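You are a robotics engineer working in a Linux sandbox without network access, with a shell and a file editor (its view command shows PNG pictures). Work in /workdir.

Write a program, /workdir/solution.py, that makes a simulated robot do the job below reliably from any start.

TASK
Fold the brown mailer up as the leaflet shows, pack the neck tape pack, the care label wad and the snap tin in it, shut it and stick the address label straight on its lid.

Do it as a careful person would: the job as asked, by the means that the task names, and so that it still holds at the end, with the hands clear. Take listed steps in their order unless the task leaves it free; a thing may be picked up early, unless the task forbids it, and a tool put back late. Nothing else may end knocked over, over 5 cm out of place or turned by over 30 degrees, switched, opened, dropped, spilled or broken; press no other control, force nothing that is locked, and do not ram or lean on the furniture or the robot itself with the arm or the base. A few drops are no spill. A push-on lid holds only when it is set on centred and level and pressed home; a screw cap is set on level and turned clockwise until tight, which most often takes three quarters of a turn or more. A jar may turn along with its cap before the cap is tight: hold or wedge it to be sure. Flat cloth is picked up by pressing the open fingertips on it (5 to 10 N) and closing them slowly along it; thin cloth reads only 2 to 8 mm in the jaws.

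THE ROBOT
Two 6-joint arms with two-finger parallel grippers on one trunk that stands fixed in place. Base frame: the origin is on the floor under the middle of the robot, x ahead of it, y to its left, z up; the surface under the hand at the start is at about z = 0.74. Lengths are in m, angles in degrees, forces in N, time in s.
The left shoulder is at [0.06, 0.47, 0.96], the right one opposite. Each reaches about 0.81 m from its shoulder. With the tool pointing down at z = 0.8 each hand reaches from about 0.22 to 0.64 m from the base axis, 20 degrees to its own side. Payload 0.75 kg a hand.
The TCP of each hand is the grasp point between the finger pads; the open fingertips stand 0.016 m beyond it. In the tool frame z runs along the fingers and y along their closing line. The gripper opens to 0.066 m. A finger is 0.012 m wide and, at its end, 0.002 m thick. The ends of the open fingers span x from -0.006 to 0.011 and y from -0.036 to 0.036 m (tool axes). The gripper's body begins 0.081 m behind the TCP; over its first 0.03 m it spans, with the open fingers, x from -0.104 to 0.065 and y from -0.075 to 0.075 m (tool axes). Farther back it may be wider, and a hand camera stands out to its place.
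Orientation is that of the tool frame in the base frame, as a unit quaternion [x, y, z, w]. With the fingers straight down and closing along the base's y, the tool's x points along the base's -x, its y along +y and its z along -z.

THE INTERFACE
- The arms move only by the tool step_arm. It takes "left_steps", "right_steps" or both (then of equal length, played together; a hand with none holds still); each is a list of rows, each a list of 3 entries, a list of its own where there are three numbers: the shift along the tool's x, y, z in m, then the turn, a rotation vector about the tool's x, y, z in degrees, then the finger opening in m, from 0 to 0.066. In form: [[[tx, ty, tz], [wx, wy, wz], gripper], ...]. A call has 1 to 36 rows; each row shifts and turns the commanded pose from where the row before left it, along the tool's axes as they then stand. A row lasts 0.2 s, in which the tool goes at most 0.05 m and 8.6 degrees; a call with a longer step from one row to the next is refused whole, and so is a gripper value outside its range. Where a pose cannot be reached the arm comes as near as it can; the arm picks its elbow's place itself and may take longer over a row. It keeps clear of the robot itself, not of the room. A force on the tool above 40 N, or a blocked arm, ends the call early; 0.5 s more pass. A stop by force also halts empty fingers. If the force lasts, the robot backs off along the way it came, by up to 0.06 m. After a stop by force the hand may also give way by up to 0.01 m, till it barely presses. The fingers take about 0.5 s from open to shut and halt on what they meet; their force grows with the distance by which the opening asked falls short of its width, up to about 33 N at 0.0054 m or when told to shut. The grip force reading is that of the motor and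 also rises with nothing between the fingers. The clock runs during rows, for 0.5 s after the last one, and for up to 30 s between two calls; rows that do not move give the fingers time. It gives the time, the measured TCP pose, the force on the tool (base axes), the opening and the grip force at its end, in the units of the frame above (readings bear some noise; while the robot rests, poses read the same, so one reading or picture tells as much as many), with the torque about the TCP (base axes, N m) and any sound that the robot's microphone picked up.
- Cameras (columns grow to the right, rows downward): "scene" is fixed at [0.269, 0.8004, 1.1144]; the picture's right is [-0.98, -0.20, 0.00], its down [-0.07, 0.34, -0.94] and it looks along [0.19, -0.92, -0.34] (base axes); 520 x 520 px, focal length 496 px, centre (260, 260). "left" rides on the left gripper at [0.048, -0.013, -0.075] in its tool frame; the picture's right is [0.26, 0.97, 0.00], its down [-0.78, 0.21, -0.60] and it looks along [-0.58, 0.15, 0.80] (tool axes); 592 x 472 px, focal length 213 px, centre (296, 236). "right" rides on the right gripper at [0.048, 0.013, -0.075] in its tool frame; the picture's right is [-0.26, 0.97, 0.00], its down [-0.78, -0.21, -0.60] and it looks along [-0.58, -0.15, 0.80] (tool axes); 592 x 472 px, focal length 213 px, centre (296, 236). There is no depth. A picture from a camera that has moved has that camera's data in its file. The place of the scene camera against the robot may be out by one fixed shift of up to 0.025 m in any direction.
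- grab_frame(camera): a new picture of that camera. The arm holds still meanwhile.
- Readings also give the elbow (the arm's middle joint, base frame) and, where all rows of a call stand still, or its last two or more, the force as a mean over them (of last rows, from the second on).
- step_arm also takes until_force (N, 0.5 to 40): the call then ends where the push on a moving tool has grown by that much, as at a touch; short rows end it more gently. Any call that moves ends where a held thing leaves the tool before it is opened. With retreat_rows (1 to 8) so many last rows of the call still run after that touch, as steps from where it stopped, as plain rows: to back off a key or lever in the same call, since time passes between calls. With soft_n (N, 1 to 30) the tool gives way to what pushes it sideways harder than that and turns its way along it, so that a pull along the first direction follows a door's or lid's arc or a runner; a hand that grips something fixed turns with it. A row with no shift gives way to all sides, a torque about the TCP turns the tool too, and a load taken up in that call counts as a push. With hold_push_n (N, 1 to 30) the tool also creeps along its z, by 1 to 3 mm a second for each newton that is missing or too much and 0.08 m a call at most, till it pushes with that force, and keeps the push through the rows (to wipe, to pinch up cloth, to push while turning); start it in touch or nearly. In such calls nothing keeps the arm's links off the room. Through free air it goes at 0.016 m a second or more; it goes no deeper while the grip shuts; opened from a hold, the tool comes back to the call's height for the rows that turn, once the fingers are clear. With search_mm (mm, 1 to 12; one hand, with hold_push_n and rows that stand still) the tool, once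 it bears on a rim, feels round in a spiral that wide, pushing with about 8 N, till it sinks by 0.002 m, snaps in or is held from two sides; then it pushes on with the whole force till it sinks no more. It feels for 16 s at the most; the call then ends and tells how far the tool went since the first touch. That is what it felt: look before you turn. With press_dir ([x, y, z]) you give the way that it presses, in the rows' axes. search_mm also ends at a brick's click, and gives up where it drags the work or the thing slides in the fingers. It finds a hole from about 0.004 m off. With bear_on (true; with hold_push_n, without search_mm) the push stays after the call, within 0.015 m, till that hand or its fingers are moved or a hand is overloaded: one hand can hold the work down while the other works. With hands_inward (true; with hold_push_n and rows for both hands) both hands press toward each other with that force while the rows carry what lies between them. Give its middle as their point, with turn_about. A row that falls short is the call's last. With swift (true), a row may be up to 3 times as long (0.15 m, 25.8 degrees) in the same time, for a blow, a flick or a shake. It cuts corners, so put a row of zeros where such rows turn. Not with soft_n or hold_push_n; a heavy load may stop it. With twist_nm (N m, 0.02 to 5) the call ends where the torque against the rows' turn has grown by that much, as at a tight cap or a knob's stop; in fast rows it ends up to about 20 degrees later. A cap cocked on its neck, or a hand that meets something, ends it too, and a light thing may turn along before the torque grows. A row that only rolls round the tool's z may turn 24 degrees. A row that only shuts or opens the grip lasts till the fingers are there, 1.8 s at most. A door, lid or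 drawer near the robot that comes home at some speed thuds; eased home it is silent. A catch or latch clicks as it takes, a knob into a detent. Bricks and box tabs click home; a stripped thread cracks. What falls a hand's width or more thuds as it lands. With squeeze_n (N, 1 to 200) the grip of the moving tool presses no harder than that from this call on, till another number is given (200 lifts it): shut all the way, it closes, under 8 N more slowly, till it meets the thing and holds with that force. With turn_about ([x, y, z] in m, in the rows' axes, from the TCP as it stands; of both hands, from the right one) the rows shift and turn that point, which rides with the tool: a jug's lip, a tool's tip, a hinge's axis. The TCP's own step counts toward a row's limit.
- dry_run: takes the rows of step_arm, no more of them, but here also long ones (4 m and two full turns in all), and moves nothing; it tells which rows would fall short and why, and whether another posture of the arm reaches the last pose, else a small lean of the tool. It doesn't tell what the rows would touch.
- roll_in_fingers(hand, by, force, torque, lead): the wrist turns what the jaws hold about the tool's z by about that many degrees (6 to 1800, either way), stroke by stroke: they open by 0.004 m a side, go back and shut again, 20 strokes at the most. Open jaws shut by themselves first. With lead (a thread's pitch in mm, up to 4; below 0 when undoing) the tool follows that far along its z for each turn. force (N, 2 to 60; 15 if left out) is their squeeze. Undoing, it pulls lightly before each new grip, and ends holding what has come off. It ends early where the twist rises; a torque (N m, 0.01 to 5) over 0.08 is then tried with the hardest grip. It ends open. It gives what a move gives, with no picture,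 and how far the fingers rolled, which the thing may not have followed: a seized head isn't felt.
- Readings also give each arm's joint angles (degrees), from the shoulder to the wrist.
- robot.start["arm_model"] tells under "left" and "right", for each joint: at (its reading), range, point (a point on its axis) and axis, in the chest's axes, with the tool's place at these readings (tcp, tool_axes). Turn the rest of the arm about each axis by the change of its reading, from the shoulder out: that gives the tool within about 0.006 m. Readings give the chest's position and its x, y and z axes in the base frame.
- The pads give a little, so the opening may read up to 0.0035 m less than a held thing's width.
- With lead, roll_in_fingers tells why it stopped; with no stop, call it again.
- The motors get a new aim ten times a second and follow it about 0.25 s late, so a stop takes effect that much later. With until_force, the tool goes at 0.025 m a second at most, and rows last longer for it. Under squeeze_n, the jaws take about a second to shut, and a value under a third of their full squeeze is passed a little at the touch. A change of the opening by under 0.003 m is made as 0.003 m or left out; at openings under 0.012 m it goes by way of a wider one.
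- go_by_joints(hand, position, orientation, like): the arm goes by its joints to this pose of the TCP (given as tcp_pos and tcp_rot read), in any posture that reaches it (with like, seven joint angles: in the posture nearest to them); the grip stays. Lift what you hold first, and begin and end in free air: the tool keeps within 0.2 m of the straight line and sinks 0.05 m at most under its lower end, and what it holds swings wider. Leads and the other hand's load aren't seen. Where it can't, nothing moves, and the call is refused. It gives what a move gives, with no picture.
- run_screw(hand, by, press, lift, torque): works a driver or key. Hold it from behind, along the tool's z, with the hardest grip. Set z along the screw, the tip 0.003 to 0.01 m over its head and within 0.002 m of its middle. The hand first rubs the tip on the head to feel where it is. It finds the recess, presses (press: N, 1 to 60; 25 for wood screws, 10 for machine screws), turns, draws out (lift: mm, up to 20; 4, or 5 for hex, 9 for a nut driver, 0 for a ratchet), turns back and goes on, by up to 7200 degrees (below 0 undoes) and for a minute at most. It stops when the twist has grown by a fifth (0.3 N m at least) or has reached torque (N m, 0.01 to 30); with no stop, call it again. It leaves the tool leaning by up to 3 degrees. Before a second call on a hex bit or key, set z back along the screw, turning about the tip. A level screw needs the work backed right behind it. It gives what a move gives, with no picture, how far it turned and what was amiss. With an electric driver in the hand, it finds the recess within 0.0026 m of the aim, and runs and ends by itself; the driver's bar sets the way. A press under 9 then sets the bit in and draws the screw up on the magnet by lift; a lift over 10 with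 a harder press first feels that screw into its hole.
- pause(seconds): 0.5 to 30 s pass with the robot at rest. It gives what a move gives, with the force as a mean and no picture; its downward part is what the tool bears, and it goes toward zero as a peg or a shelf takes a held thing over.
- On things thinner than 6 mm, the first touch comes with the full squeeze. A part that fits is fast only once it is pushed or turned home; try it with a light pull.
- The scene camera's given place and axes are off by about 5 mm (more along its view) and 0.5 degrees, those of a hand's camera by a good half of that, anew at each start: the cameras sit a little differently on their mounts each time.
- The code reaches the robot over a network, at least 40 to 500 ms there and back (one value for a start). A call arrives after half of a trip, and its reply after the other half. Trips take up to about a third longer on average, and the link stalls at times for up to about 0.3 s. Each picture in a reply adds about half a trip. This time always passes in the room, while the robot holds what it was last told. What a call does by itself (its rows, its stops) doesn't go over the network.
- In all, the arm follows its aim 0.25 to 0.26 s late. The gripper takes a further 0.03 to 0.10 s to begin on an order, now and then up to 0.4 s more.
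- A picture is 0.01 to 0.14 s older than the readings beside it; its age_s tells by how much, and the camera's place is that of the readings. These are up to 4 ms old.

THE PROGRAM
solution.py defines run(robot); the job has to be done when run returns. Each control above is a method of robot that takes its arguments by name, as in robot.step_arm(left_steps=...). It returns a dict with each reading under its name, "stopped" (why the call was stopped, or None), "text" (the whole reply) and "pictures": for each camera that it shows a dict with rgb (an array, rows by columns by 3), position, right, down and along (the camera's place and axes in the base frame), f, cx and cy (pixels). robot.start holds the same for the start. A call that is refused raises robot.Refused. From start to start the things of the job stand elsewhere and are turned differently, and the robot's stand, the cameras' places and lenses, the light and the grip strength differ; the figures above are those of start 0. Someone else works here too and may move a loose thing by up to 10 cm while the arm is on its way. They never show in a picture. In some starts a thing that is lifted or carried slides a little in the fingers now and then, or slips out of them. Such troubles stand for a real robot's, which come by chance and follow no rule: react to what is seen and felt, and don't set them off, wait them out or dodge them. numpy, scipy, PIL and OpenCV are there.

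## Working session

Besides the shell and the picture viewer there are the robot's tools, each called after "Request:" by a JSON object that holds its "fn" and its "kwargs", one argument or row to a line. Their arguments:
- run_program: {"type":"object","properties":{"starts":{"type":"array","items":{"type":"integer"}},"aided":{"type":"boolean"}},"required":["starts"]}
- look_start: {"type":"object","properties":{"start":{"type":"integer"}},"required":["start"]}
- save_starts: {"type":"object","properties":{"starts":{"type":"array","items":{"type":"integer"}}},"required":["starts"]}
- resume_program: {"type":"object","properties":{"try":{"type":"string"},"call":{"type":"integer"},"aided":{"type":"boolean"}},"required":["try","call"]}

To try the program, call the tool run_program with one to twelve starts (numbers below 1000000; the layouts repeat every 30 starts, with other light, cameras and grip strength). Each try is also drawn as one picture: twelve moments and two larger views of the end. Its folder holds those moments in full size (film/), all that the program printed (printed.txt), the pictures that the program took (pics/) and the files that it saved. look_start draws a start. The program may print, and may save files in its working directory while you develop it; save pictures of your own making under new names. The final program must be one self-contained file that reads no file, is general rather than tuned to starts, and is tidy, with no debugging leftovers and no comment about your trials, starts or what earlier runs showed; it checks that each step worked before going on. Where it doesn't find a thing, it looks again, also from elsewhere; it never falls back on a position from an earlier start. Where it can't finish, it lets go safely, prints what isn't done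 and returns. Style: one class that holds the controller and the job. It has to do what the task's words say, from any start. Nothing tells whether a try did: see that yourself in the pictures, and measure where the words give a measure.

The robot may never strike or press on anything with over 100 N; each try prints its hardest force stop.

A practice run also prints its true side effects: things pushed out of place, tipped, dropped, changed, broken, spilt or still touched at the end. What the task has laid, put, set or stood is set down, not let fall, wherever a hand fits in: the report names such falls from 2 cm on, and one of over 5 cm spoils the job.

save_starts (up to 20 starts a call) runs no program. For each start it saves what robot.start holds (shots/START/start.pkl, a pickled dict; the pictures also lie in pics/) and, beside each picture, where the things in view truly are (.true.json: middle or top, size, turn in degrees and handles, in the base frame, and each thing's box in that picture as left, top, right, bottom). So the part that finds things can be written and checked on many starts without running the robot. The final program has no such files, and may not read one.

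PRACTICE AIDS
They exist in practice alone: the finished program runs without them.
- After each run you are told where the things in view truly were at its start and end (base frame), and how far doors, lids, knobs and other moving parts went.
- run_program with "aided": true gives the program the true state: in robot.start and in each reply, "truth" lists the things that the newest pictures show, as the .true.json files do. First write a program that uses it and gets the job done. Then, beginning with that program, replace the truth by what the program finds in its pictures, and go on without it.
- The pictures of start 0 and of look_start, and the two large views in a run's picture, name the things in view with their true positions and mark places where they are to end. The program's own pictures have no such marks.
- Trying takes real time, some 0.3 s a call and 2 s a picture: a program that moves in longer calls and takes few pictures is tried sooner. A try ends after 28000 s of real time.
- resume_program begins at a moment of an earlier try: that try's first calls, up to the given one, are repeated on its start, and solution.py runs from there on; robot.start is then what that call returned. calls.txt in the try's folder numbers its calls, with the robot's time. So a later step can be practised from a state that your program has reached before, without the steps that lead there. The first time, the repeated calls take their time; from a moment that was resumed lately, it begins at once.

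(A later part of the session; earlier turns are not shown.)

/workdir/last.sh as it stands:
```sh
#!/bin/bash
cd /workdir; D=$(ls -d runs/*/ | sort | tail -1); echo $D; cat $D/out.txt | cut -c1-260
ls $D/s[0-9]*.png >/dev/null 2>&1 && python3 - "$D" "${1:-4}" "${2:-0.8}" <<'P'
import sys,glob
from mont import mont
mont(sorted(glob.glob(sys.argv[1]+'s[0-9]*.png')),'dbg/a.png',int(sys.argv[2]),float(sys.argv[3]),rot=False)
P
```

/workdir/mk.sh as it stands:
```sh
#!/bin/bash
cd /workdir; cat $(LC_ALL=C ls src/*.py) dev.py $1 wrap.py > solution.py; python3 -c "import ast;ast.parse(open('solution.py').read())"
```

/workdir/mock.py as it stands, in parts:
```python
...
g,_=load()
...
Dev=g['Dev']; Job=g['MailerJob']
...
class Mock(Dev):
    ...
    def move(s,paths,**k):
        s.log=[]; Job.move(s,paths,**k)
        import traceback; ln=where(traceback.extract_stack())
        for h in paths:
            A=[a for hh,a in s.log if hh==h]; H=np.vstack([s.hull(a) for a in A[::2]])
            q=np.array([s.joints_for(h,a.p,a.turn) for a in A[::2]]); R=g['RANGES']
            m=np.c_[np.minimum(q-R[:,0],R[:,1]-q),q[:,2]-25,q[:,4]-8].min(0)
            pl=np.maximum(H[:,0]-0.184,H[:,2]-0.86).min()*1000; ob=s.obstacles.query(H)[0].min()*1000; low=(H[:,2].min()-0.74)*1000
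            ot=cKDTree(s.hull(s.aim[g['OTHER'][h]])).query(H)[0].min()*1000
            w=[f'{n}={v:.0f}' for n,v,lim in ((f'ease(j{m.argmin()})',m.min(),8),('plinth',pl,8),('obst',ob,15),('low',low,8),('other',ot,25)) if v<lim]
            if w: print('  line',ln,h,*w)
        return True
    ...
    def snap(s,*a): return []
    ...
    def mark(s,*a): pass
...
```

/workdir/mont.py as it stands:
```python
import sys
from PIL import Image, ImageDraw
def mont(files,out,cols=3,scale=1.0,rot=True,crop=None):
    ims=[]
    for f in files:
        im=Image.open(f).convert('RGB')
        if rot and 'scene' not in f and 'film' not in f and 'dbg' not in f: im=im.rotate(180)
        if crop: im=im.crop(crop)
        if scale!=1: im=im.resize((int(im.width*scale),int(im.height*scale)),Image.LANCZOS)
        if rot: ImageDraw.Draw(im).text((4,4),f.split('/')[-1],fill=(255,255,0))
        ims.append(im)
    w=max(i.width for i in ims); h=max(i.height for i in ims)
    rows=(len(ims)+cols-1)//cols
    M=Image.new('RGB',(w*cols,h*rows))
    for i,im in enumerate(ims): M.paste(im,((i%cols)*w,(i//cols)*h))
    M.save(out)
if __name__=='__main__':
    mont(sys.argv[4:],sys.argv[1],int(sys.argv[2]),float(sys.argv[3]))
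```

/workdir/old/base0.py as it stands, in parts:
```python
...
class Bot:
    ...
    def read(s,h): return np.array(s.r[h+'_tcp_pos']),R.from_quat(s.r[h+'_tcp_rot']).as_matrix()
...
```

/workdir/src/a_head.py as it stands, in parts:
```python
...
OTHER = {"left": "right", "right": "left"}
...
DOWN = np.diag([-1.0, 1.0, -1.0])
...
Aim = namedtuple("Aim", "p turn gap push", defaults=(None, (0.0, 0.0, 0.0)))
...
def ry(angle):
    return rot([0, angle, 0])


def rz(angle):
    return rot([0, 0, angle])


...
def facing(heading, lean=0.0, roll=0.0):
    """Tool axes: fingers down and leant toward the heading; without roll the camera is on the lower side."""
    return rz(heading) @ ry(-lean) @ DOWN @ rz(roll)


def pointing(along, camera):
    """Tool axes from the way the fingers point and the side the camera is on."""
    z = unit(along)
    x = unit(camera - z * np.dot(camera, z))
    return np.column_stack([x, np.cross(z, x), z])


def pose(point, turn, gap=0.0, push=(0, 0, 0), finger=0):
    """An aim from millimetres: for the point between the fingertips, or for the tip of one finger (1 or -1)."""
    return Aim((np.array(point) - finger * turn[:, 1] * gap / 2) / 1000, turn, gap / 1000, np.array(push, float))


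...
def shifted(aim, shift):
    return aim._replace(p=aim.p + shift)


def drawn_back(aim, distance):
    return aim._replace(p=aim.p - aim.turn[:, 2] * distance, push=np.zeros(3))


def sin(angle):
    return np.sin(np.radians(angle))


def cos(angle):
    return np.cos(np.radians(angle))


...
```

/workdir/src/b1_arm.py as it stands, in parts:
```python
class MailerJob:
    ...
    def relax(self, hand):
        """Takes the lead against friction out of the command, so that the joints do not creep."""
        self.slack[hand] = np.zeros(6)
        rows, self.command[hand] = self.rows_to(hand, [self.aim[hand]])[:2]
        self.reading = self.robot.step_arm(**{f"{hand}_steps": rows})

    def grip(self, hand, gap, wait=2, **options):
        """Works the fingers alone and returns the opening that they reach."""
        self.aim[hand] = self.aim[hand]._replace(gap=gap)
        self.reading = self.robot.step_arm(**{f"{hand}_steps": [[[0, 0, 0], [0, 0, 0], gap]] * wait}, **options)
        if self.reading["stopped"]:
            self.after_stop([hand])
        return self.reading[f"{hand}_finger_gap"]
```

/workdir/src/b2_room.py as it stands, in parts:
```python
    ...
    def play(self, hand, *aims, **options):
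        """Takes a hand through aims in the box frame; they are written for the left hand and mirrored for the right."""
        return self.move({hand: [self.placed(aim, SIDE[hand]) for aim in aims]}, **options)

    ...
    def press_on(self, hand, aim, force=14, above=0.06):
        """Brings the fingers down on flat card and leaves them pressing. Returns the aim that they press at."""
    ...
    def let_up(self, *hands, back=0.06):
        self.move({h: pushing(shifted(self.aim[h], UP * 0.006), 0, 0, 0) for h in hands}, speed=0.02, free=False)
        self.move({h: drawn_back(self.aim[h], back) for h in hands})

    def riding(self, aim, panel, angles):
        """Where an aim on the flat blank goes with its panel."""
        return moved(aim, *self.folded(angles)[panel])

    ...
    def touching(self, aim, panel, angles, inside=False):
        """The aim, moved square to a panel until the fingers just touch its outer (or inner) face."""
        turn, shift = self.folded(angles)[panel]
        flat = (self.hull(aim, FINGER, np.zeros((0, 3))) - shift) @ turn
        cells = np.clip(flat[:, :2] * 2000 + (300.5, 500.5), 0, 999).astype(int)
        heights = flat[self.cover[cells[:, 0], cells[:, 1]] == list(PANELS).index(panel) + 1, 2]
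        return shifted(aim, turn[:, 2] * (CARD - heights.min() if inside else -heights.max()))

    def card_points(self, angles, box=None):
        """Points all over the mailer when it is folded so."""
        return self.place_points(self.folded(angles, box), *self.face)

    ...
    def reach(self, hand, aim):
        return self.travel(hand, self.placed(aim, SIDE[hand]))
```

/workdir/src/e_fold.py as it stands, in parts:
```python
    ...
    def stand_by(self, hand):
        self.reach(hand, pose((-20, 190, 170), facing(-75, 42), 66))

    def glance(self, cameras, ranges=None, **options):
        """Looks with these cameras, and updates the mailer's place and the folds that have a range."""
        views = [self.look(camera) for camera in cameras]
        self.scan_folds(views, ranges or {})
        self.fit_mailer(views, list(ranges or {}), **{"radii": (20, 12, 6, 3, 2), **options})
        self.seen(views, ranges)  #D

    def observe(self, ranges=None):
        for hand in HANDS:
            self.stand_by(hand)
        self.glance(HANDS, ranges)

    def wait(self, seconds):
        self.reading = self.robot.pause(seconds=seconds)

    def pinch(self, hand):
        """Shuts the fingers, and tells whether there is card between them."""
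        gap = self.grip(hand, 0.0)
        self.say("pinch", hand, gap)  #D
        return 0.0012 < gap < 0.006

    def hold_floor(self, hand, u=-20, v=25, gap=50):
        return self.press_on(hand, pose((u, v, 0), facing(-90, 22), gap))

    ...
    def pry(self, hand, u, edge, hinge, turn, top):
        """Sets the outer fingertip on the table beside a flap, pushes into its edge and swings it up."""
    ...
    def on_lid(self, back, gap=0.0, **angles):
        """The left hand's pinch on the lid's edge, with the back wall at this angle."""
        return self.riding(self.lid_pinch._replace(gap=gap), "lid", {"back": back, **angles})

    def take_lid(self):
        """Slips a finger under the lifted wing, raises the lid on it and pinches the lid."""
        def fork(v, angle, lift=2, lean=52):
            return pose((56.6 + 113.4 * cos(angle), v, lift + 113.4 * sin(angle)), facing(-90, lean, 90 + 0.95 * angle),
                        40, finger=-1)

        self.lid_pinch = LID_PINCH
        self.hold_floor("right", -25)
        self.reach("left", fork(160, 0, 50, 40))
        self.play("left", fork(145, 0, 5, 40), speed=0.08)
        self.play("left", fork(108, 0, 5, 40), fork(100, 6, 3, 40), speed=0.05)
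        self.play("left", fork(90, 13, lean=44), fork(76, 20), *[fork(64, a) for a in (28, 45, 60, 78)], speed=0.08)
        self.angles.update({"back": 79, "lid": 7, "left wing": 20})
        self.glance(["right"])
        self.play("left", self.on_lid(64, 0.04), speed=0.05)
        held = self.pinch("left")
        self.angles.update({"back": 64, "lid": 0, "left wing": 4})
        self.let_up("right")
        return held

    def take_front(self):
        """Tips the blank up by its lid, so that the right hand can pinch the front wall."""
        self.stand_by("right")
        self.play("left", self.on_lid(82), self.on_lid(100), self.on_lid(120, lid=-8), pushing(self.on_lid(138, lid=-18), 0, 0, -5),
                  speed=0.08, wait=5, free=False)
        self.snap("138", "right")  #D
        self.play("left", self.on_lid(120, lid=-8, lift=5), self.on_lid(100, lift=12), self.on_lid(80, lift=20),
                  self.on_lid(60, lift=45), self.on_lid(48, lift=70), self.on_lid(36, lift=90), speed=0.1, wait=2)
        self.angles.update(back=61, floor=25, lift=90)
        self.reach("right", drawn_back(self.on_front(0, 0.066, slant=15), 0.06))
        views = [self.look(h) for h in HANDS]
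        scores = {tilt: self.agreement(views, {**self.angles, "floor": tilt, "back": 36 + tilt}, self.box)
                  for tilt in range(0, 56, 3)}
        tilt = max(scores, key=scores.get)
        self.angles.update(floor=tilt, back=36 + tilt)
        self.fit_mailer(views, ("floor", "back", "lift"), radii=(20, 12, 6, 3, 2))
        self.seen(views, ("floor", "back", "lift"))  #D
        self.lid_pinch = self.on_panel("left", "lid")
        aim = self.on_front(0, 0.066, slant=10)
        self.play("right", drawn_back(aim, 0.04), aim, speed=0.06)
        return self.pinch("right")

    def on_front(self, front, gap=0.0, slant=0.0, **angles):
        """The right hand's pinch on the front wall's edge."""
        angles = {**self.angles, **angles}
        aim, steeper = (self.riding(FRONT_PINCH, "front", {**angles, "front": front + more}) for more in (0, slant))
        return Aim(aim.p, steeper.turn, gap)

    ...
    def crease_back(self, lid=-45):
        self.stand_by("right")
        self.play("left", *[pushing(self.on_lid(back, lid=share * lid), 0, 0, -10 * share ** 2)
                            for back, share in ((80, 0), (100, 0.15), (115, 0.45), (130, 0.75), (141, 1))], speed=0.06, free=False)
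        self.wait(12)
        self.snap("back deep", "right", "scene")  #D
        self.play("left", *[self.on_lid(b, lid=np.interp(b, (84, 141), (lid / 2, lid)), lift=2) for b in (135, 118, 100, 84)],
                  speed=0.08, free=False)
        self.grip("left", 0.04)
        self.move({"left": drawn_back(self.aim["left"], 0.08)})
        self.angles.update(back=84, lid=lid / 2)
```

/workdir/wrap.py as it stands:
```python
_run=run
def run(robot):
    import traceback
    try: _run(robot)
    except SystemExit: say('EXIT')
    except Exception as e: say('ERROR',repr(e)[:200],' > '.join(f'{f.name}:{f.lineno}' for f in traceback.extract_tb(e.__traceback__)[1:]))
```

```bash
cd /workdir && cat >> src/e_fold.py <<'P'

    # ---------------------------------------------------------------- ears and side walls

    def fold_ear(self, hand, wall):
        """Pushes an ear far round with the shut fingertips and keeps it there, so that it springs back to square."""
        way, name = (1 if wall == "back" else -1), f"left {wall} ear"

        def push(angle):
            angles = {wall: self.angles[wall], name: angle}
            spot = self.riding(pose((way * 75, 132, 0), DOWN), name, angles)
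            turn = facing(np.interp(angle, (0, 60, 140), (-105, -95, -80)), 42, -80) if way > 0 else facing(-95, 42, -95)
            return self.touching(Aim(spot.p, turn, 0.0), name, angles)

        start = shifted(push(0), (way * 0.008, 0, 0))
        self.reach(hand, drawn_back(start, 0.06))
        self.play(hand, start, speed=0.06)
        self.play(hand, *map(push, (0, 15, 30, 45, 60, 75, 90, 105, 120, 135, 145)), speed=0.05, free=False)
        self.wait(10)
        self.snap("ear", OTHER[hand])  #D
        self.play(hand, *map(push, (130, 110, 90, 70)), speed=0.06)
        self.move({hand: drawn_back(self.aim[hand], 0.07)})
        self.angles[f"{hand} {wall} ear"] = 83

    def fold_ears(self, hand):
        self.stand_by(hand)
        self.hold_floor(OTHER[hand], 0, 55, 36)
        for wall in ("back", "front"):
            self.fold_ear(hand, wall)
        self.let_up(OTHER[hand], back=0.09)

    def raise_side(self, hand):
        """Pries the side flap off the table, pinches its end and carries it up."""
        def fork(v, w):
            return pose((0, v, w), ry(-10) @ facing(-90, 40, -90), 40, finger=1)

        def carry(outer, curl, gap=0.0):
            aim = pose((0, 207, 1.5), rz(10) @ facing(-90, 90, -90), gap)
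            return self.riding(aim, "left inner", {"left outer": outer, "left top": curl / 2, "left inner": curl / 2})

        self.pry(hand, 0, 224.7, 160, facing(-90, 14, -90), 60)
        self.glance([hand], {f"{hand} inner": (0, 45)})
        self.play(hand, fork(250, 40), fork(245, 6), speed=0.08)
        self.play(hand, fork(208, 8), fork(200, 20), fork(192, 35), carry(0, 52, 0.04), speed=0.05)
        if not self.pinch(hand):
            return False
        self.play(hand, *[carry(*stage) for stage in ((15, 45), (30, 40), (45, 35), (60, 28), (75, 20), (90, 10))],
                  speed=0.06, free=False, wait=5)
        self.snap("raised", OTHER[hand])  #D
        self.play(hand, carry(75, 20), carry(60, 26), speed=0.06, free=False)
        self.grip(hand, 0.05)
        self.move({hand: drawn_back(self.aim[hand], 0.06)})
        self.angles.update({f"{hand} outer": 49, f"{hand} top": 5, f"{hand} inner": 19})
        return True

    @staticmethod
    def rolling(curl, lean, outside=96):
        """The leading finger on the inner panel when that has come so far round, the other finger outside the wall."""
        v, w = 86.3 - 38 * sin(curl) + 1.5 * cos(curl), 64.6 + 38 * cos(curl) + 1.5 * sin(curl)
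        return MailerJob.leading(v, w, lean, min(66, (outside - v) / cos(lean)))

    @staticmethod
    def leading(v, w, lean, gap=66):
        return pose((-4, v, w), ry(-15) @ facing(-90, lean, -90), gap, finger=-1)

    def start_roll(self, hand):
        """Pushes the raised flap upright and its end over the ears, down between the front and back walls."""
        self.play(hand, *[self.leading(*stage) for stage in ((195, 150, 30), (190, 88, 35), (170, 88, 35))], speed=0.1)
        self.play(hand, *[self.leading(*stage) for stage in ((135, 96, 35), (100, 100, 35), (69, 86, 35), (55, 76, 34))],
                  *[self.rolling(*stage) for stage in ((90, 33), (105, 29), (120, 25))], speed=0.06, free=False)

    def square_walls(self, hand):
        """Presses on this side's ears and draws them together, which pulls the front and back walls upright."""
        def on_ears(w, gap, force=0.0):
            return pose((0, 76, w), facing(-90, 42), gap, (0, 0, -force))

        self.reach(hand, on_ears(105, 56))
        self.play(hand, on_ears(60, 56), speed=0.08)
        self.snap("over ears", hand)  #D
        self.play(hand, on_ears(52, 56, 2), *[on_ears(w, gap, force) for w, gap, force in
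                                              ((50, 48, 3), (48, 40, 4), (46, 32, 5), (44, 24, 6))], speed=0.01, free=False)
        self.relax(hand)
P
python3 - <<'P'
s=open('/workdir/mock.py').read()
s=s.replace("""            w=[f'{n}""","""            C=s.card_points(s.angles,s.box); Bd=np.vstack([a.p+g['GRIPPER_BODY']@a.turn.T for a in A[::2]]); dd,ii=cKDTree(C).query(Bd); nm=list(g['PANELS'])[s.face[1][ii[dd.argmin()]]]
            w=[f'{n}""").replace("('other',ot,25))","('other',ot,25),(nm,dd.min()*1000,15))")
open('/workdir/mock.py','w').write(s)
P
cat > e29.py <<'P'
def run(robot):
    j=Dev(robot,'/workdir/runs/050_start5/walls.pkl')
    W={'front':(50,100),'back':(50,100),'lid':(-50,20)}
    j.fold_ears('left'); j.observe({**W,'left front ear':(40,110),'left back ear':(40,110)}); j.mark('lears')
    j.fold_ears('right'); j.observe({**W,'right front ear':(40,110),'right back ear':(40,110)}); j.mark('ears')
    j.hold_floor('right',0,30,36)
    if not j.raise_side('left'): return
    j.snap('rest','left','right'); j.mark('side')
    j.start_roll('left'); j.angles.update({'left outer':90,'left top':25,'left inner':95}); j.snap('120','right'); j.mark('r120')
    j.let_up('right',back=0.09)
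    j.square_walls('right'); j.snap('squared','right','left','scene'); j.mark('squared')
P
python3 mock.py e29.py
```

```text
  line 4>fold_ears>hold_floor>press_on `self.play(hand, shifted(aim, UP * 0.004), speed=0.08)` right right wing=13
  line 4>fold_ears>hold_floor>press_on `self.play(hand, pushing(aim, 0, 0, -force), speed=0.02, free` right right wing=11
  line 4>fold_ears>fold_ear `self.play(hand, start, speed=0.06)` left obst=10 left wing=8
  line 4>fold_ears>fold_ear `self.play(hand, *map(push, (0, 15, 30, 45, 60, 75, 90, 105, ` left obst=12 left wing=3
  line 4>fold_ears>fold_ear `self.play(hand, *map(push, (130, 110, 90, 70)), speed=0.06)` left left wing=5
  line 4>fold_ears>fold_ear `self.reach(hand, drawn_back(start, 0.06))` left plinth=-3
  line 4>fold_ears>fold_ear `self.play(hand, start, speed=0.06)` left plinth=-6
  line 4>fold_ears>fold_ear `self.play(hand, *map(push, (0, 15, 30, 45, 60, 75, 90, 105, ` left plinth=2 left wing=5
  line 4>fold_ears>fold_ear `self.play(hand, *map(push, (130, 110, 90, 70)), speed=0.06)` left left wing=7
  line 4>fold_ears>let_up `self.move({h: pushing(shifted(self.aim[h], UP * 0.006), 0, 0` right right wing=12
  line 5>fold_ears>hold_floor>press_on `self.play(hand, shifted(aim, UP * 0.004), speed=0.08)` left left wing=10
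  line 5>fold_ears>hold_floor>press_on `self.play(hand, pushing(aim, 0, 0, -force), speed=0.02, free` left left wing=9
  line 5>fold_ears>fold_ear `self.reach(hand, drawn_back(start, 0.06))` right obst=3
  line 5>fold_ears>fold_ear `self.play(hand, start, speed=0.06)` right obst=3 right wing=10
  line 5>fold_ears>fold_ear `self.play(hand, *map(push, (0, 15, 30, 45, 60, 75, 90, 105, ` right obst=3 right wing=2
  line 5>fold_ears>fold_ear `self.play(hand, *map(push, (130, 110, 90, 70)), speed=0.06)` right right wing=5
  line 5>fold_ears>fold_ear `self.move({hand: drawn_back(self.aim[hand], 0.07)})` right obst=7
  line 5>fold_ears>fold_ear `self.reach(hand, drawn_back(start, 0.06))` right plinth=3
  line 5>fold_ears>fold_ear `self.play(hand, start, speed=0.06)` right plinth=-1
  line 5>fold_ears>fold_ear `self.play(hand, *map(push, (0, 15, 30, 45, 60, 75, 90, 105, ` right plinth=7 right wing=8
  line 5>fold_ears>fold_ear `self.play(hand, *map(push, (130, 110, 90, 70)), speed=0.06)` right right wing=7
  line 5>fold_ears>let_up `self.move({h: pushing(shifted(self.aim[h], UP * 0.006), 0, 0` left left wing=10
  line 6>hold_floor>press_on `self.play(hand, shifted(aim, UP * 0.004), speed=0.08)` right right back ear=12
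  line 6>hold_floor>press_on `self.play(hand, pushing(aim, 0, 0, -force), speed=0.02, free` right right back ear=10
  line 7>raise_side `self.play(hand, *[carry(*stage) for stage in ((15, 45), (30,` left other=13
  line 7>raise_side `self.play(hand, carry(75, 20), carry(60, 26), speed=0.06, fr` left other=13
FAILED line 9>start_roll `self.play(hand, *[self.leading(*stage) for stage in ((135, 9` the left hand cannot reach [0.3 0.1 0.8]
```

```bash
cd /workdir && python3 - <<'P'
s=open('src/e_fold.py').read()
a=s.index('    def fold_ear(self'); b=s.index('    def raise_side')
s=s[:a]+'''    def fold_ear(self, hand, wall):
        """Pinches an ear, turns it far round and keeps it there, so that it springs back to about square."""
        way, name = (1 if wall == "back" else -1), f"left {wall} ear"

        def hold(angle, gap=0.0, stand=86.0):
            lean = np.interp(angle, (0, 90), (25, -8) if way > 0 else (12, 0))
            turn = pointing((-way * cos(lean), -sin(lean), 0), np.array([0.0, way, 0.0]))
            return self.riding(pose((way * 93, 123, 1.5), turn, gap), name, {wall: stand, name: angle})

        start = hold(0, 0.035, self.angles[wall])
        self.reach(hand, drawn_back(start, 0.05))
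        self.play(hand, start, speed=0.08)
        if not self.pinch(hand):
            return False
        self.play(hand, *map(hold, (0, 20, 40, 60, 80, 100, 120, 135, 146)), speed=0.06, free=False)
        self.wait(10)
        self.snap("ear", OTHER[hand], hand)  #D
        self.play(hand, *map(hold, (130, 110, 90)), speed=0.06, free=False)
        self.grip(hand, 0.025)
        self.move({hand: drawn_back(self.aim[hand], 0.05)})
        self.angles[f"{hand} {wall} ear"] = 85
        return True

    def fold_ears(self, hand):
        self.stand_by(hand)
        self.press_on(OTHER[hand], pose((0, 150, 0), facing(-90, 8), 50))
        done = all(self.fold_ear(hand, wall) for wall in ("back", "front"))
        self.let_up(OTHER[hand], back=0.09)
        return done

'''+s[b:]
s=s.replace("for stage in ((15, 45), (30, 40), (45, 35), (60, 28), (75, 20), (90, 10))]","for stage in ((15, 45), (30, 38), (45, 30), (60, 22), (75, 14), (85, 8))]").replace("carry(75, 20), carry(60, 26)","carry(72, 16), carry(58, 24)")
s=s.replace("ry(-15) @ facing(-90, lean, -90), gap, finger=-1)","ry(np.interp(lean, (15, 33), (-12, 0))) @ facing(-90, lean, -90), gap, finger=-1)")
s=s.replace("pose((0, v, w), ry(-10) @ facing(-90, 40, -90), 40, finger=1)","pose((0, v, w), facing(-90, 40, -90), 40, finger=1)")
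s=s.replace("rz(10) @ facing(-90, 90, -90), gap)","rz(outer / 8) @ facing(-90, 90, -90), gap)")
open('src/e_fold.py','w').write(s)
P
sed -i "s/j.hold_floor('right',0,30,36)/j.press_on('right',pose((8,30,0),facing(-30,10),36))/" e29.py; python3 mock.py e29.py
```

```text
  line 4>fold_ears><genexpr>>fold_ear `self.play(hand, start, speed=0.08)` left left wing=6
  line 4>fold_ears><genexpr>>fold_ear `self.play(hand, *map(hold, (0, 20, 40, 60, 80, 100, 120, 135` left left wing=2
  line 4>fold_ears><genexpr>>fold_ear `self.play(hand, *map(hold, (130, 110, 90)), speed=0.06, free` left tuck=1
  line 4>fold_ears><genexpr>>fold_ear `self.move({hand: drawn_back(self.aim[hand], 0.05)})` left tuck=3
  line 4>fold_ears><genexpr>>fold_ear `self.reach(hand, drawn_back(start, 0.05))` left tuck=7
  line 4>fold_ears><genexpr>>fold_ear `self.play(hand, start, speed=0.08)` left plinth=-4
  line 4>fold_ears><genexpr>>fold_ear `self.play(hand, *map(hold, (0, 20, 40, 60, 80, 100, 120, 135` left plinth=2 other=19
  line 4>fold_ears><genexpr>>fold_ear `self.play(hand, *map(hold, (130, 110, 90)), speed=0.06, free` left other=24
  line 5>fold_ears><genexpr>>fold_ear `self.play(hand, start, speed=0.08)` right right wing=4
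  line 5>fold_ears><genexpr>>fold_ear `self.play(hand, *map(hold, (0, 20, 40, 60, 80, 100, 120, 135` right lid=1
  line 5>fold_ears><genexpr>>fold_ear `self.play(hand, *map(hold, (130, 110, 90)), speed=0.06, free` right right wing=1
  line 5>fold_ears><genexpr>>fold_ear `self.move({hand: drawn_back(self.aim[hand], 0.05)})` right tuck=4
  line 5>fold_ears><genexpr>>fold_ear `self.reach(hand, drawn_back(start, 0.05))` right tuck=7
  line 5>fold_ears><genexpr>>fold_ear `self.play(hand, start, speed=0.08)` right plinth=-1
  line 5>fold_ears><genexpr>>fold_ear `self.play(hand, *map(hold, (0, 20, 40, 60, 80, 100, 120, 135` right plinth=6 other=19
  line 5>fold_ears><genexpr>>fold_ear `self.play(hand, *map(hold, (130, 110, 90)), speed=0.06, free` right other=24
  line 6>press_on `self.play(hand, pushing(aim, 0, 0, -force), speed=0.02, free` right right front ear=12
  line 7>raise_side `self.play(hand, *[carry(*stage) for stage in ((15, 45), (30,` left other=22
  line 9>start_roll `self.play(hand, *[self.leading(*stage) for stage in ((135, 9` left other=11 left inner=2
  line 10>let_up `self.move({h: pushing(shifted(self.aim[h], UP * 0.006), 0, 0` right other=20 right front ear=15
  line 10>let_up `self.move({h: drawn_back(self.aim[h], back) for h in hands})` right other=11
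mock ok
```

```bash
cd /workdir && python3 - <<'P'
s=open('src/e_fold.py').read()
s=s.replace("""            lean = np.interp(angle, (0, 90), (25, -8) if way > 0 else (12, 0))""","""            lean = np.interp(angle, (90, 140), (26, 14)) if way > 0 else 0.0""")
s=s.replace("pose((way * 93, 123, 1.5), turn, gap)","pose((way * 95, 120, 1.5), turn, gap)")
s=s.replace("""        start = hold(0, 0.035, self.angles[wall])
""","""        start = hold(0, 0.035, self.angles[wall])
        start = start._replace(turn=start.turn if way > 0 else hold(0).turn)
""")
s=s.replace("pose((0, 150, 0), facing(-90, 8), 50))","pose((0, 165, 0), facing(-30, 8), 50))")
open('src/e_fold.py','w').write(s)
P
sed -i "s/pose((8,30,0),facing(-30,10),36)/pose((5,35,0),facing(-15,10),36)/" e29.py; python3 mock.py e29.py
```

```text
  line 4>fold_ears><genexpr>>fold_ear `self.play(hand, start, speed=0.08)` left left wing=6
  line 4>fold_ears><genexpr>>fold_ear `self.play(hand, *map(hold, (0, 20, 40, 60, 80, 100, 120, 135` left ease(j7)=8 left wing=7
  line 4>fold_ears><genexpr>>fold_ear `self.play(hand, *map(hold, (130, 110, 90)), speed=0.06, free` left lid=13
  line 5>fold_ears><genexpr>>fold_ear `self.play(hand, start, speed=0.08)` right right wing=2
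  line 5>fold_ears><genexpr>>fold_ear `self.play(hand, *map(hold, (0, 20, 40, 60, 80, 100, 120, 135` right right wing=4
  line 5>fold_ears><genexpr>>fold_ear `self.play(hand, *map(hold, (130, 110, 90)), speed=0.06, free` right lid=14
  line 6>press_on `self.play(hand, pushing(aim, 0, 0, -force), speed=0.02, free` right front=11
  line 7>raise_side `self.play(hand, *[carry(*stage) for stage in ((15, 45), (30,` left other=23
  line 9>start_roll `self.play(hand, *[self.leading(*stage) for stage in ((135, 9` left other=15 left inner=2
  line 10>let_up `self.move({h: pushing(shifted(self.aim[h], UP * 0.006), 0, 0` right other=20 front=14
  line 10>let_up `self.move({h: drawn_back(self.aim[h], back) for h in hands})` right other=10
mock ok
```

```bash
cd /workdir && sed -i 's/lean = np.interp(angle, (90, 140), (26, 14)) if way/lean = np.interp(angle, (0, 35, 90, 140), (33, 22, 26, 14)) if way/; s/pose((way \* 95, 120, 1.5)/pose((way * 95, 122, 1.5)/' src/e_fold.py && sed -i "s/pose((5,35,0),facing(-15,10),36)/pose((8,44,0),facing(-20,8),24)/" e29.py; python3 mock.py e29.py; ./mk.sh e29.py
```

```text
  line 4>fold_ears><genexpr>>fold_ear `self.play(hand, *map(hold, (0, 20, 40, 60, 80, 100, 120, 135` left lid=9
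  line 4>fold_ears><genexpr>>fold_ear `self.play(hand, *map(hold, (130, 110, 90)), speed=0.06, free` left lid=14
  line 5>fold_ears><genexpr>>fold_ear `self.play(hand, start, speed=0.08)` right right wing=14
  line 5>fold_ears><genexpr>>fold_ear `self.play(hand, *map(hold, (0, 20, 40, 60, 80, 100, 120, 135` right lid=8
  line 5>fold_ears><genexpr>>fold_ear `self.play(hand, *map(hold, (130, 110, 90)), speed=0.06, free` right lid=15
  line 6>press_on `self.play(hand, shifted(aim, UP * 0.004), speed=0.08)` right lid=15
  line 6>press_on `self.play(hand, pushing(aim, 0, 0, -force), speed=0.02, free` right lid=12
  line 9>start_roll `self.play(hand, *[self.leading(*stage) for stage in ((135, 9` left other=23 left inner=2
  line 10>let_up `self.move({h: pushing(shifted(self.aim[h], UP * 0.006), 0, 0` right lid=14
  line 10>let_up `self.move({h: drawn_back(self.aim[h], back) for h in hands})` right other=18
mock ok
```

Request:
{"fn": "resume_program", "kwargs": {
  "try": "050_start5",
  "call": 109,
  "aided": true
}}

```text
start 5: the program ran to its end; ended at 294 s after 45 calls; force stops 0; side effects: tp box right front ear is still touched; tp box right side is still touched; picture: runs/051_start5/film.png
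truly, at the start (base frame, m): brown mailer middle [0.35, 0.013, 0.741], turned -90.0 degrees; neck tape pack middle [0.432, 0.344, 0.756], turned 131.0 degrees; brown mailer inside top [0.354, 0.013, 0.743], turned -90.0 degrees; care label wad middle [0.531, 0.441, 0.757], turned 138.0 degrees; snap tin middle [0.48, 0.397, 0.757], turned 134.0 degrees; address label middle [0.355, -0.283, 0.816], turned -94.0 degrees; brown mailer front wall middle [0.263, 0.013, 0.741], turned to 0.0 degrees (shut 90.0, open 0.0); brown mailer right front ear middle [0.263, -0.102, 0.741], turned to -0.0 degrees (shut 90.0, open 0.0); trim board middle [0.481, 0.392, 0.744], turned 134.0 degrees; brown mailer right outer wall middle [0.35, -0.112, 0.741], turned to -0.0 degrees (shut 90.0, open 0.0); brown mailer left front ear middle [0.264, 0.128, 0.741], turned to -0.0 degrees (shut 90.0, open 0.0); brown mailer right wall top middle [0.35, -0.147, 0.741], turned to 0.0 degrees (shut 90.0, open 0.0); brown mailer back wall middle [0.439, 0.013, 0.741], turned to -0.0 degrees (shut 90.0, open 0.0); brown mailer left outer wall middle [0.351, 0.138, 0.741], turned to -0.0 degrees (shut 90.0, open 0.0); brown mailer right back ear middle [0.437, -0.102, 0.741], turned to 0.0 degrees (shut 90.0, open 0.0); brown mailer right inner wall middle [0.35, -0.181, 0.741], turned to 0.0 degrees (shut 90.0, open 0.0)
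truly, at the end (base frame, m): brown mailer middle [0.436, 0.08, 0.742], turned -111.0 degrees; neck tape pack middle [0.464, 0.363, 0.756], turned 139.0 degrees; brown mailer inside top [0.44, 0.079, 0.743], turned -111.0 degrees; snap tin middle [0.504, 0.421, 0.757], turned 142.0 degrees; address label middle [0.355, -0.283, 0.816], turned -94.0 degrees; brown mailer right front ear middle [0.34, -0.006, 0.772], turned to -0.5 degrees (shut 90.0, open 0.0); brown mailer right outer wall middle [0.391, -0.037, 0.741], turned to -0.0 degrees (shut 90.0, open 0.0); brown mailer right wall top middle [0.379, -0.069, 0.742], turned to 0.6 degrees (shut 90.0, open 0.0); brown mailer right inner wall middle [0.366, -0.101, 0.742], turned to -0.0 degrees (shut 90.0, open 0.0); brown mailer left front ear middle [0.423, 0.208, 0.772], turned to -1.0 degrees (shut 90.0, open 0.0); brown mailer front wall middle [0.382, 0.101, 0.773], turned to 86.8 degrees (shut 90.0, open 0.0); brown mailer right back ear middle [0.461, -0.053, 0.768], turned to 0.9 degrees (shut 90.0, open 0.0); brown mailer left outer wall middle [0.481, 0.197, 0.742], turned to 0.1 degrees (shut 90.0, open 0.0); brown mailer back wall middle [0.503, 0.054, 0.769], turned to 61.2 degrees (shut 90.0, open 0.0); brown mailer left wall top middle [0.494, 0.229, 0.742], turned to -0.0 degrees (shut 90.0, open 0.0); brown mailer right lid wing middle [0.519, -0.065, 0.832], turned to -1.3 degrees (shut 90.0, open 0.0)
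truly, parts that move: brown mailer front wall turns from 90 (shut) to 0 (open) degrees: 0 at the start, 0 to 140.1 on the way, 86.8 at the end; brown mailer right front ear turns from 90 (shut) to 0 (open) degrees: -0 at the start, -11.7 to 0.1 on the way, -0.5 at the end; brown mailer right outer wall turns from 90 (shut) to 0 (open) degrees: -0 at the start, -0.1 to 0.8 on the way, -0 at the end; brown mailer left front ear turns from 90 (shut) to 0 (open) degrees: -0 at the start, -1 to 0.5 on the way, -1 at the end; brown mailer right wall top turns from 90 (shut) to 0 (open) degrees: 0 at the start, 0 to 0.6 on the way, 0.6 at the end; brown mailer back wall turns from 90 (shut) to 0 (open) degrees: -0 at the start, -0 to 141.1 on the way, 61.2 at the end; brown mailer left outer wall turns from 90 (shut) to 0 (open) degrees: -0 at the start, -0 to 0.8 on the way, 0.1 at the end; brown mailer right back ear turns from 90 (shut) to 0 (open) degrees: 0 at the start, -5 to 0.9 on the way, 0.9 at the end
```

```bash
cd /workdir && ./last.sh 5 0.65
```

```text
runs/051_start5/
    pinch left 0.0
[123] see box [0.313, 0.021, 0.742] 5 t0 F=82? B=75? L=-20? lfe=-1 lbe=-2? rfe=-1 lw=13 | l[  7.4 206.5 172.4] F[ 6 -2 -2] r[ -18.7 -171.8  168.8] F[ 6  5 -2]
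      fit [315.8  23.2   4.6] {'front': 81.9, 'back': 59.4, 'lid': -20.1, 'left front ear': 39.5, 'left back ear': 0.0}
MARK lears call 123 t 234.6
    pinch right 0.0
[137] see box [0.311, 0.036, 0.782] 0 t45 F=81 B=55? L=-21? lfe=-1 lbe=-2 rfe=-1 rbe=1 lw=13? | l[-31.7 188.8 171.5] F[ 5 -3 -1] r[ -32.6 -186.6  171.4] F[ 6  4 -2]
      fit [326.5  26.4   4. ] {'front': 96.0, 'back': 33.3, 'lid': -48.8, 'right front ear': 40.0, 'right back ear': 35.1}
MARK ears call 137 t 261.9
[143] see box [0.436, 0.08, 0.742] -21 t0 F=87 B=61 L=-21? lfe=-1 lbe=-2? rbe=1 lw=13? rw=-1? | l[ -2.8 211.4  47.1] F[-6  4  1] r[  8.5 -43.7   6.3] F[ 3  1 15]
      fit [326.5  26.4   4. ] {}
[151] see box [0.436, 0.08, 0.742] -21 t0 F=87 B=61 L=-21? lfe=-1 lbe=-2? rbe=1 lw=13? rw=-1 | l[ -1.  189.9  74.9] F[ 5 -5 -4] r[ 11.  -42.1   6.2] F[ 2  1 15]
      fit [324.1  24.4   3.7] {'left inner': 45.0}
    pinch left 0.0
```

View /workdir/runs/051_start5/film.png

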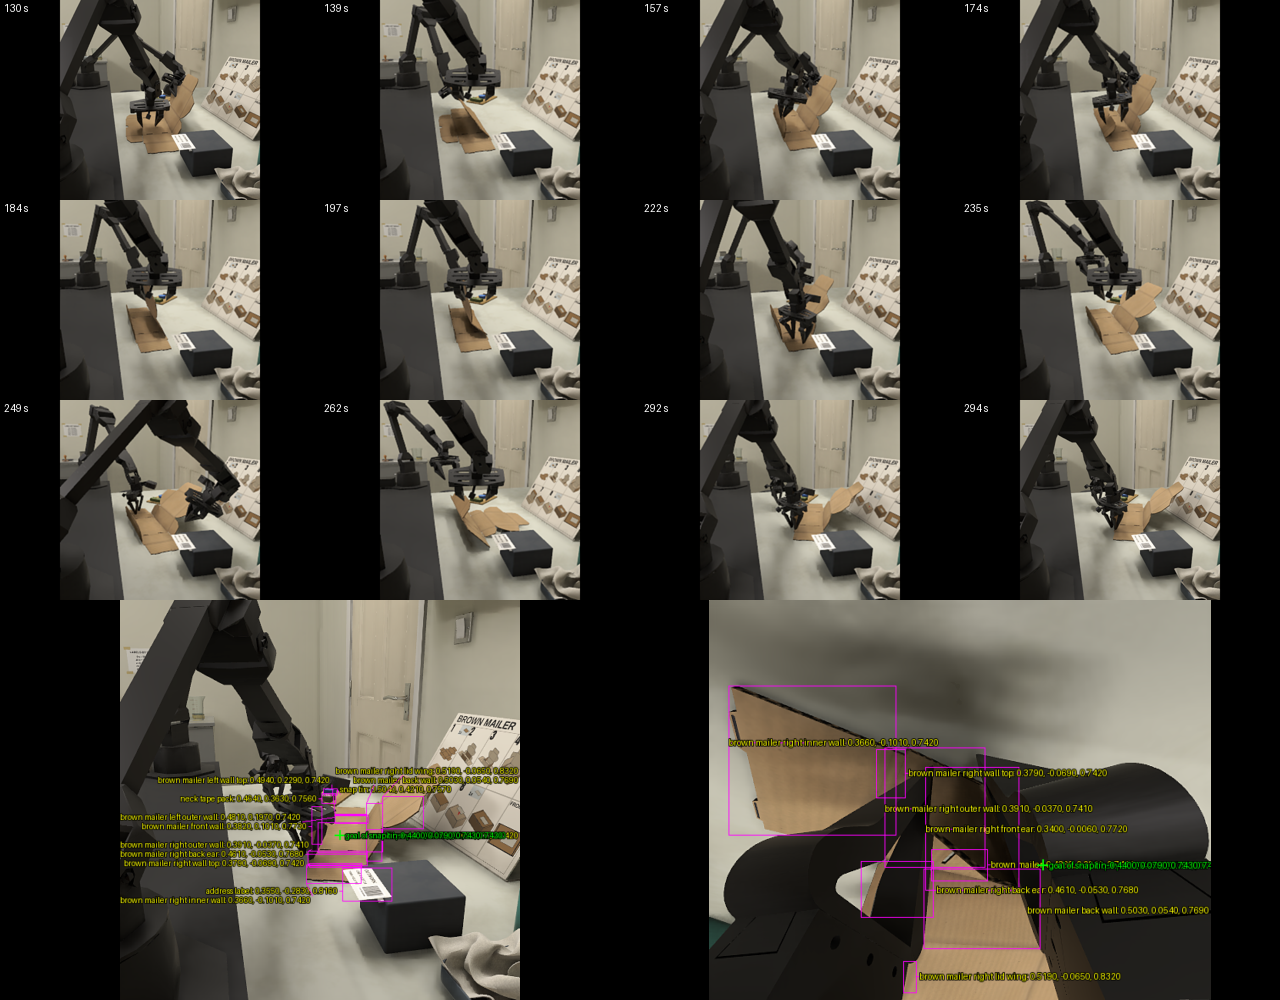

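```bash
cd /workdir && cat runs/051_start5/calls.txt | sed -n 110,122p | cut -c1-150; python3 - <<'P'
s=open('src/e_fold.py').read()
s=s.replace('''        self.reach(hand, drawn_back(start, 0.05))
        self.play(hand, start, speed=0.08)
''','''        self.snap("held", OTHER[hand])  #X
        self.reach(hand, drawn_back(start, 0.05))
        self.snap("above", hand, "scene")  #X
        self.play(hand, start, speed=0.08)
        self.snap("at", hand, "scene")  #X
''')
open('src/e_fold.py','w').write(s)
P
cat > e30.py <<'P'
def run(robot):
    j=Dev(robot,'/workdir/runs/050_start5/walls.pkl')
    j.fold_ears('left'); j.snap('end','left','right')
P
./mk.sh e30.py
```

```text
110 211.6 s step_arm
111 215.6 s step_arm
112 217.1 s step_arm
113 218.2 s step_arm
114 219.1 s step_arm
115 222.1 s step_arm
116 223.6 s step_arm
117 224.7 s step_arm
118 225.8 s step_arm
119 227.3 s step_arm
120 230.7 s step_arm
121 234.6 s step_arm
122 234.8 s grab_frame
```

Request:
{"fn": "resume_program", "kwargs": {
  "try": "050_start5",
  "call": 109,
  "aided": true
}}

```text
start 5: the program ran to its end; ended at 230 s after 17 calls; force stops 0; side effects: tp box left back ear is still touched; picture: runs/052_start5/film.png
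truly, at the start (base frame, m): brown mailer middle [0.35, 0.013, 0.741], turned -90.0 degrees; neck tape pack middle [0.432, 0.344, 0.756], turned 131.0 degrees; brown mailer inside top [0.354, 0.013, 0.743], turned -90.0 degrees; care label wad middle [0.531, 0.441, 0.757], turned 138.0 degrees; snap tin middle [0.48, 0.397, 0.757], turned 134.0 degrees; address label middle [0.355, -0.283, 0.816], turned -94.0 degrees; brown mailer front wall middle [0.263, 0.013, 0.741], turned to 0.0 degrees (shut 90.0, open 0.0); brown mailer right front ear middle [0.263, -0.102, 0.741], turned to -0.0 degrees (shut 90.0, open 0.0); trim board middle [0.481, 0.392, 0.744], turned 134.0 degrees; brown mailer right outer wall middle [0.35, -0.112, 0.741], turned to -0.0 degrees (shut 90.0, open 0.0); brown mailer left front ear middle [0.264, 0.128, 0.741], turned to -0.0 degrees (shut 90.0, open 0.0); brown mailer right wall top middle [0.35, -0.147, 0.741], turned to 0.0 degrees (shut 90.0, open 0.0); brown mailer back wall middle [0.439, 0.013, 0.741], turned to -0.0 degrees (shut 90.0, open 0.0); brown mailer left outer wall middle [0.351, 0.138, 0.741], turned to -0.0 degrees (shut 90.0, open 0.0); brown mailer right back ear middle [0.437, -0.102, 0.741], turned to 0.0 degrees (shut 90.0, open 0.0); brown mailer right inner wall middle [0.35, -0.181, 0.741], turned to 0.0 degrees (shut 90.0, open 0.0)
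truly, at the end (base frame, m): brown mailer middle [0.314, 0.022, 0.748], turned -85.0 degrees; brown mailer inside top [0.318, 0.023, 0.749], turned -85.0 degrees; address label middle [0.355, -0.283, 0.816], turned -94.0 degrees; brown mailer left back ear middle [0.381, 0.143, 0.764], turned to -2.7 degrees (shut 90.0, open 0.0); brown mailer left lid wing middle [0.446, 0.138, 0.823], turned to 13.0 degrees (shut 90.0, open 0.0); brown mailer right front ear middle [0.267, -0.097, 0.784], turned to -0.8 degrees (shut 90.0, open 0.0); brown mailer right wall top middle [0.328, -0.137, 0.748], turned to 0.1 degrees (shut 90.0, open 0.0); brown mailer left outer wall middle [0.304, 0.147, 0.748], turned to 0.2 degrees (shut 90.0, open 0.0); brown mailer left wall top middle [0.301, 0.182, 0.748], turned to 0.0 degrees (shut 90.0, open 0.0); brown mailer right outer wall middle [0.325, -0.102, 0.748], turned to -0.0 degrees (shut 90.0, open 0.0); brown mailer right inner wall middle [0.33, -0.171, 0.748], turned to -0.0 degrees (shut 90.0, open 0.0); brown mailer left inner wall middle [0.298, 0.216, 0.748], turned to -0.0 degrees (shut 90.0, open 0.0); brown mailer right back ear middle [0.399, -0.086, 0.765], turned to -0.4 degrees (shut 90.0, open 0.0); brown mailer back wall middle [0.39, 0.029, 0.766], turned to 57.2 degrees (shut 90.0, open 0.0); brown mailer lid middle [0.457, 0.034, 0.818], turned to -20.7 degrees (shut 90.0, open 0.0); brown mailer left front ear middle [0.248, 0.132, 0.784], turned to -0.8 degrees (shut 90.0, open 0.0)
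truly, parts that move: brown mailer front wall turns from 90 (shut) to 0 (open) degrees: 0 at the start, 0 to 82.7 on the way, 82.7 at the end; brown mailer right front ear turns from 90 (shut) to 0 (open) degrees: -0 at the start, -0.8 to -0 on the way, -0.8 at the end; brown mailer right outer wall turns from 90 (shut) to 0 (open) degrees: -0 at the start, -0 to -0 on the way, -0 at the end; brown mailer left front ear turns from 90 (shut) to 0 (open) degrees: -0 at the start, -0.8 to -0 on the way, -0.8 at the end; brown mailer right wall top turns from 90 (shut) to 0 (open) degrees: 0 at the start, 0 to 0.1 on the way, 0.1 at the end; brown mailer back wall turns from 90 (shut) to 0 (open) degrees: -0 at the start, -0 to 75.7 on the way, 57.2 at the end; brown mailer left outer wall turns from 90 (shut) to 0 (open) degrees: -0 at the start, -0 to 0.3 on the way, 0.2 at the end; brown mailer right back ear turns from 90 (shut) to 0 (open) degrees: 0 at the start, -0.4 to 0 on the way, -0.4 at the end
```

```bash
cd /workdir && ./last.sh 4 0.8
```

```text
runs/052_start5/
[115] held box [0.326, 0.037, 0.741] 1 t0 F=83 B=75 L=-20? lfe=-1 rfe=-1 lw=13 | l[-21.2 189.5 170.2] F[ 4 -1 -2] r[  -1.  -165.7    6. ] F[-4 -4 18]
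[118] above box [0.326, 0.037, 0.741] 1 t0 F=83? B=75? L=-20 lfe=-1 rfe=-1 lw=13 | l[ 77.3 148.9  79.1] F[-8  4  2] r[  -1.2 -165.3    6.2] F[-4 -5 18]
[121] at box [0.326, 0.037, 0.741] 1 t0 F=83? B=67 L=-20 lfe=-1 lbe=-5 rfe=-1 lw=13 | l[ 79.4 128.6  49.7] F[ 1 14 16] r[  -1.  -165.7    5.8] F[-3 -5 19]
    pinch left 0.0
[126] end box [0.315, 0.023, 0.747] 5 t5 F=83? B=57 L=-21 lfe=-1 lbe=-3 rfe=-1 lw=13 | l[ 70.7 120.6  42.2] F[0 2 3] r[ -10.  -173.5   98. ] F[ 0 -1 -5]
```

View /workdir/dbg/a.png

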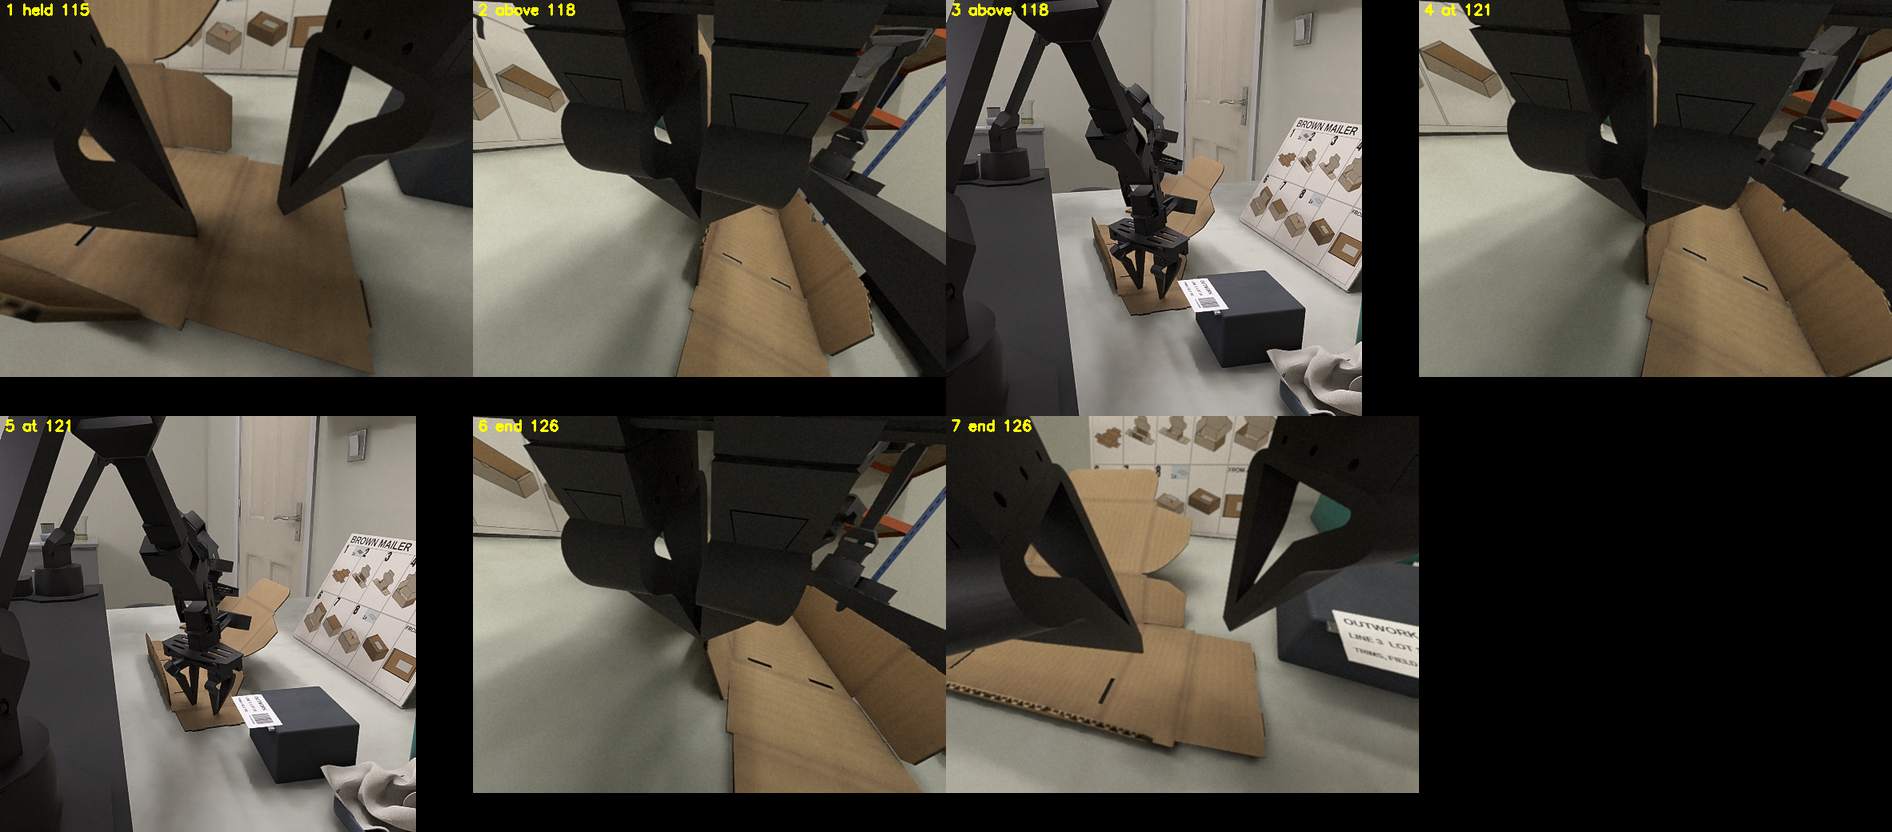

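```bash
cd /workdir && sed -i '/#X$/d' src/e_fold.py && python3 - <<'P'
s=open('src/e_fold.py').read()
s=s.replace("hold(0, 0.035,","hold(0, 35,").replace("carry(0, 52, 0.04)","carry(0, 52, 40)").replace("self.on_lid(64, 0.04)","self.on_lid(64, 40)").replace("self.lid_pinch._replace(gap=gap)","self.lid_pinch._replace(gap=gap / 1000)")
s=s.replace("self.on_front(0, 0.066,","self.on_front(0, 66,").replace("Aim(aim.p, steeper.turn, gap)","Aim(aim.p, steeper.turn, gap / 1000)")
s=s.replace('self.grip("left", 0.04)','self.grip("left", 40)').replace("self.grip(hand, 0.025)","self.grip(hand, 25)").replace("self.grip(hand, 0.05)","self.grip(hand, 50)").replace("0.0012 < gap < 0.006","1.2 < gap < 6").replace("self.grip(hand, 0.0)","self.grip(hand, 0)")
open('src/e_fold.py','w').write(s)
s=open('src/b1_arm.py').read()
s=s.replace('''        """Works the fingers alone and returns the opening that they reach."""
''','''        """Works the fingers alone and returns the opening that they reach (both in millimetres)."""
        gap = gap / 1000
''').replace('''return self.reading[f"{hand}_finger_gap"]''','''return 1000 * self.reading[f"{hand}_finger_gap"]''')
open('src/b1_arm.py','w').write(s)
P
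sed -i "s/j.fold_ears('left');/assert j.fold_ears('left');/; s/j.fold_ears('right');/assert j.fold_ears('right');/" e29.py; ./mk.sh e29.py
```

```text
(no output)
```

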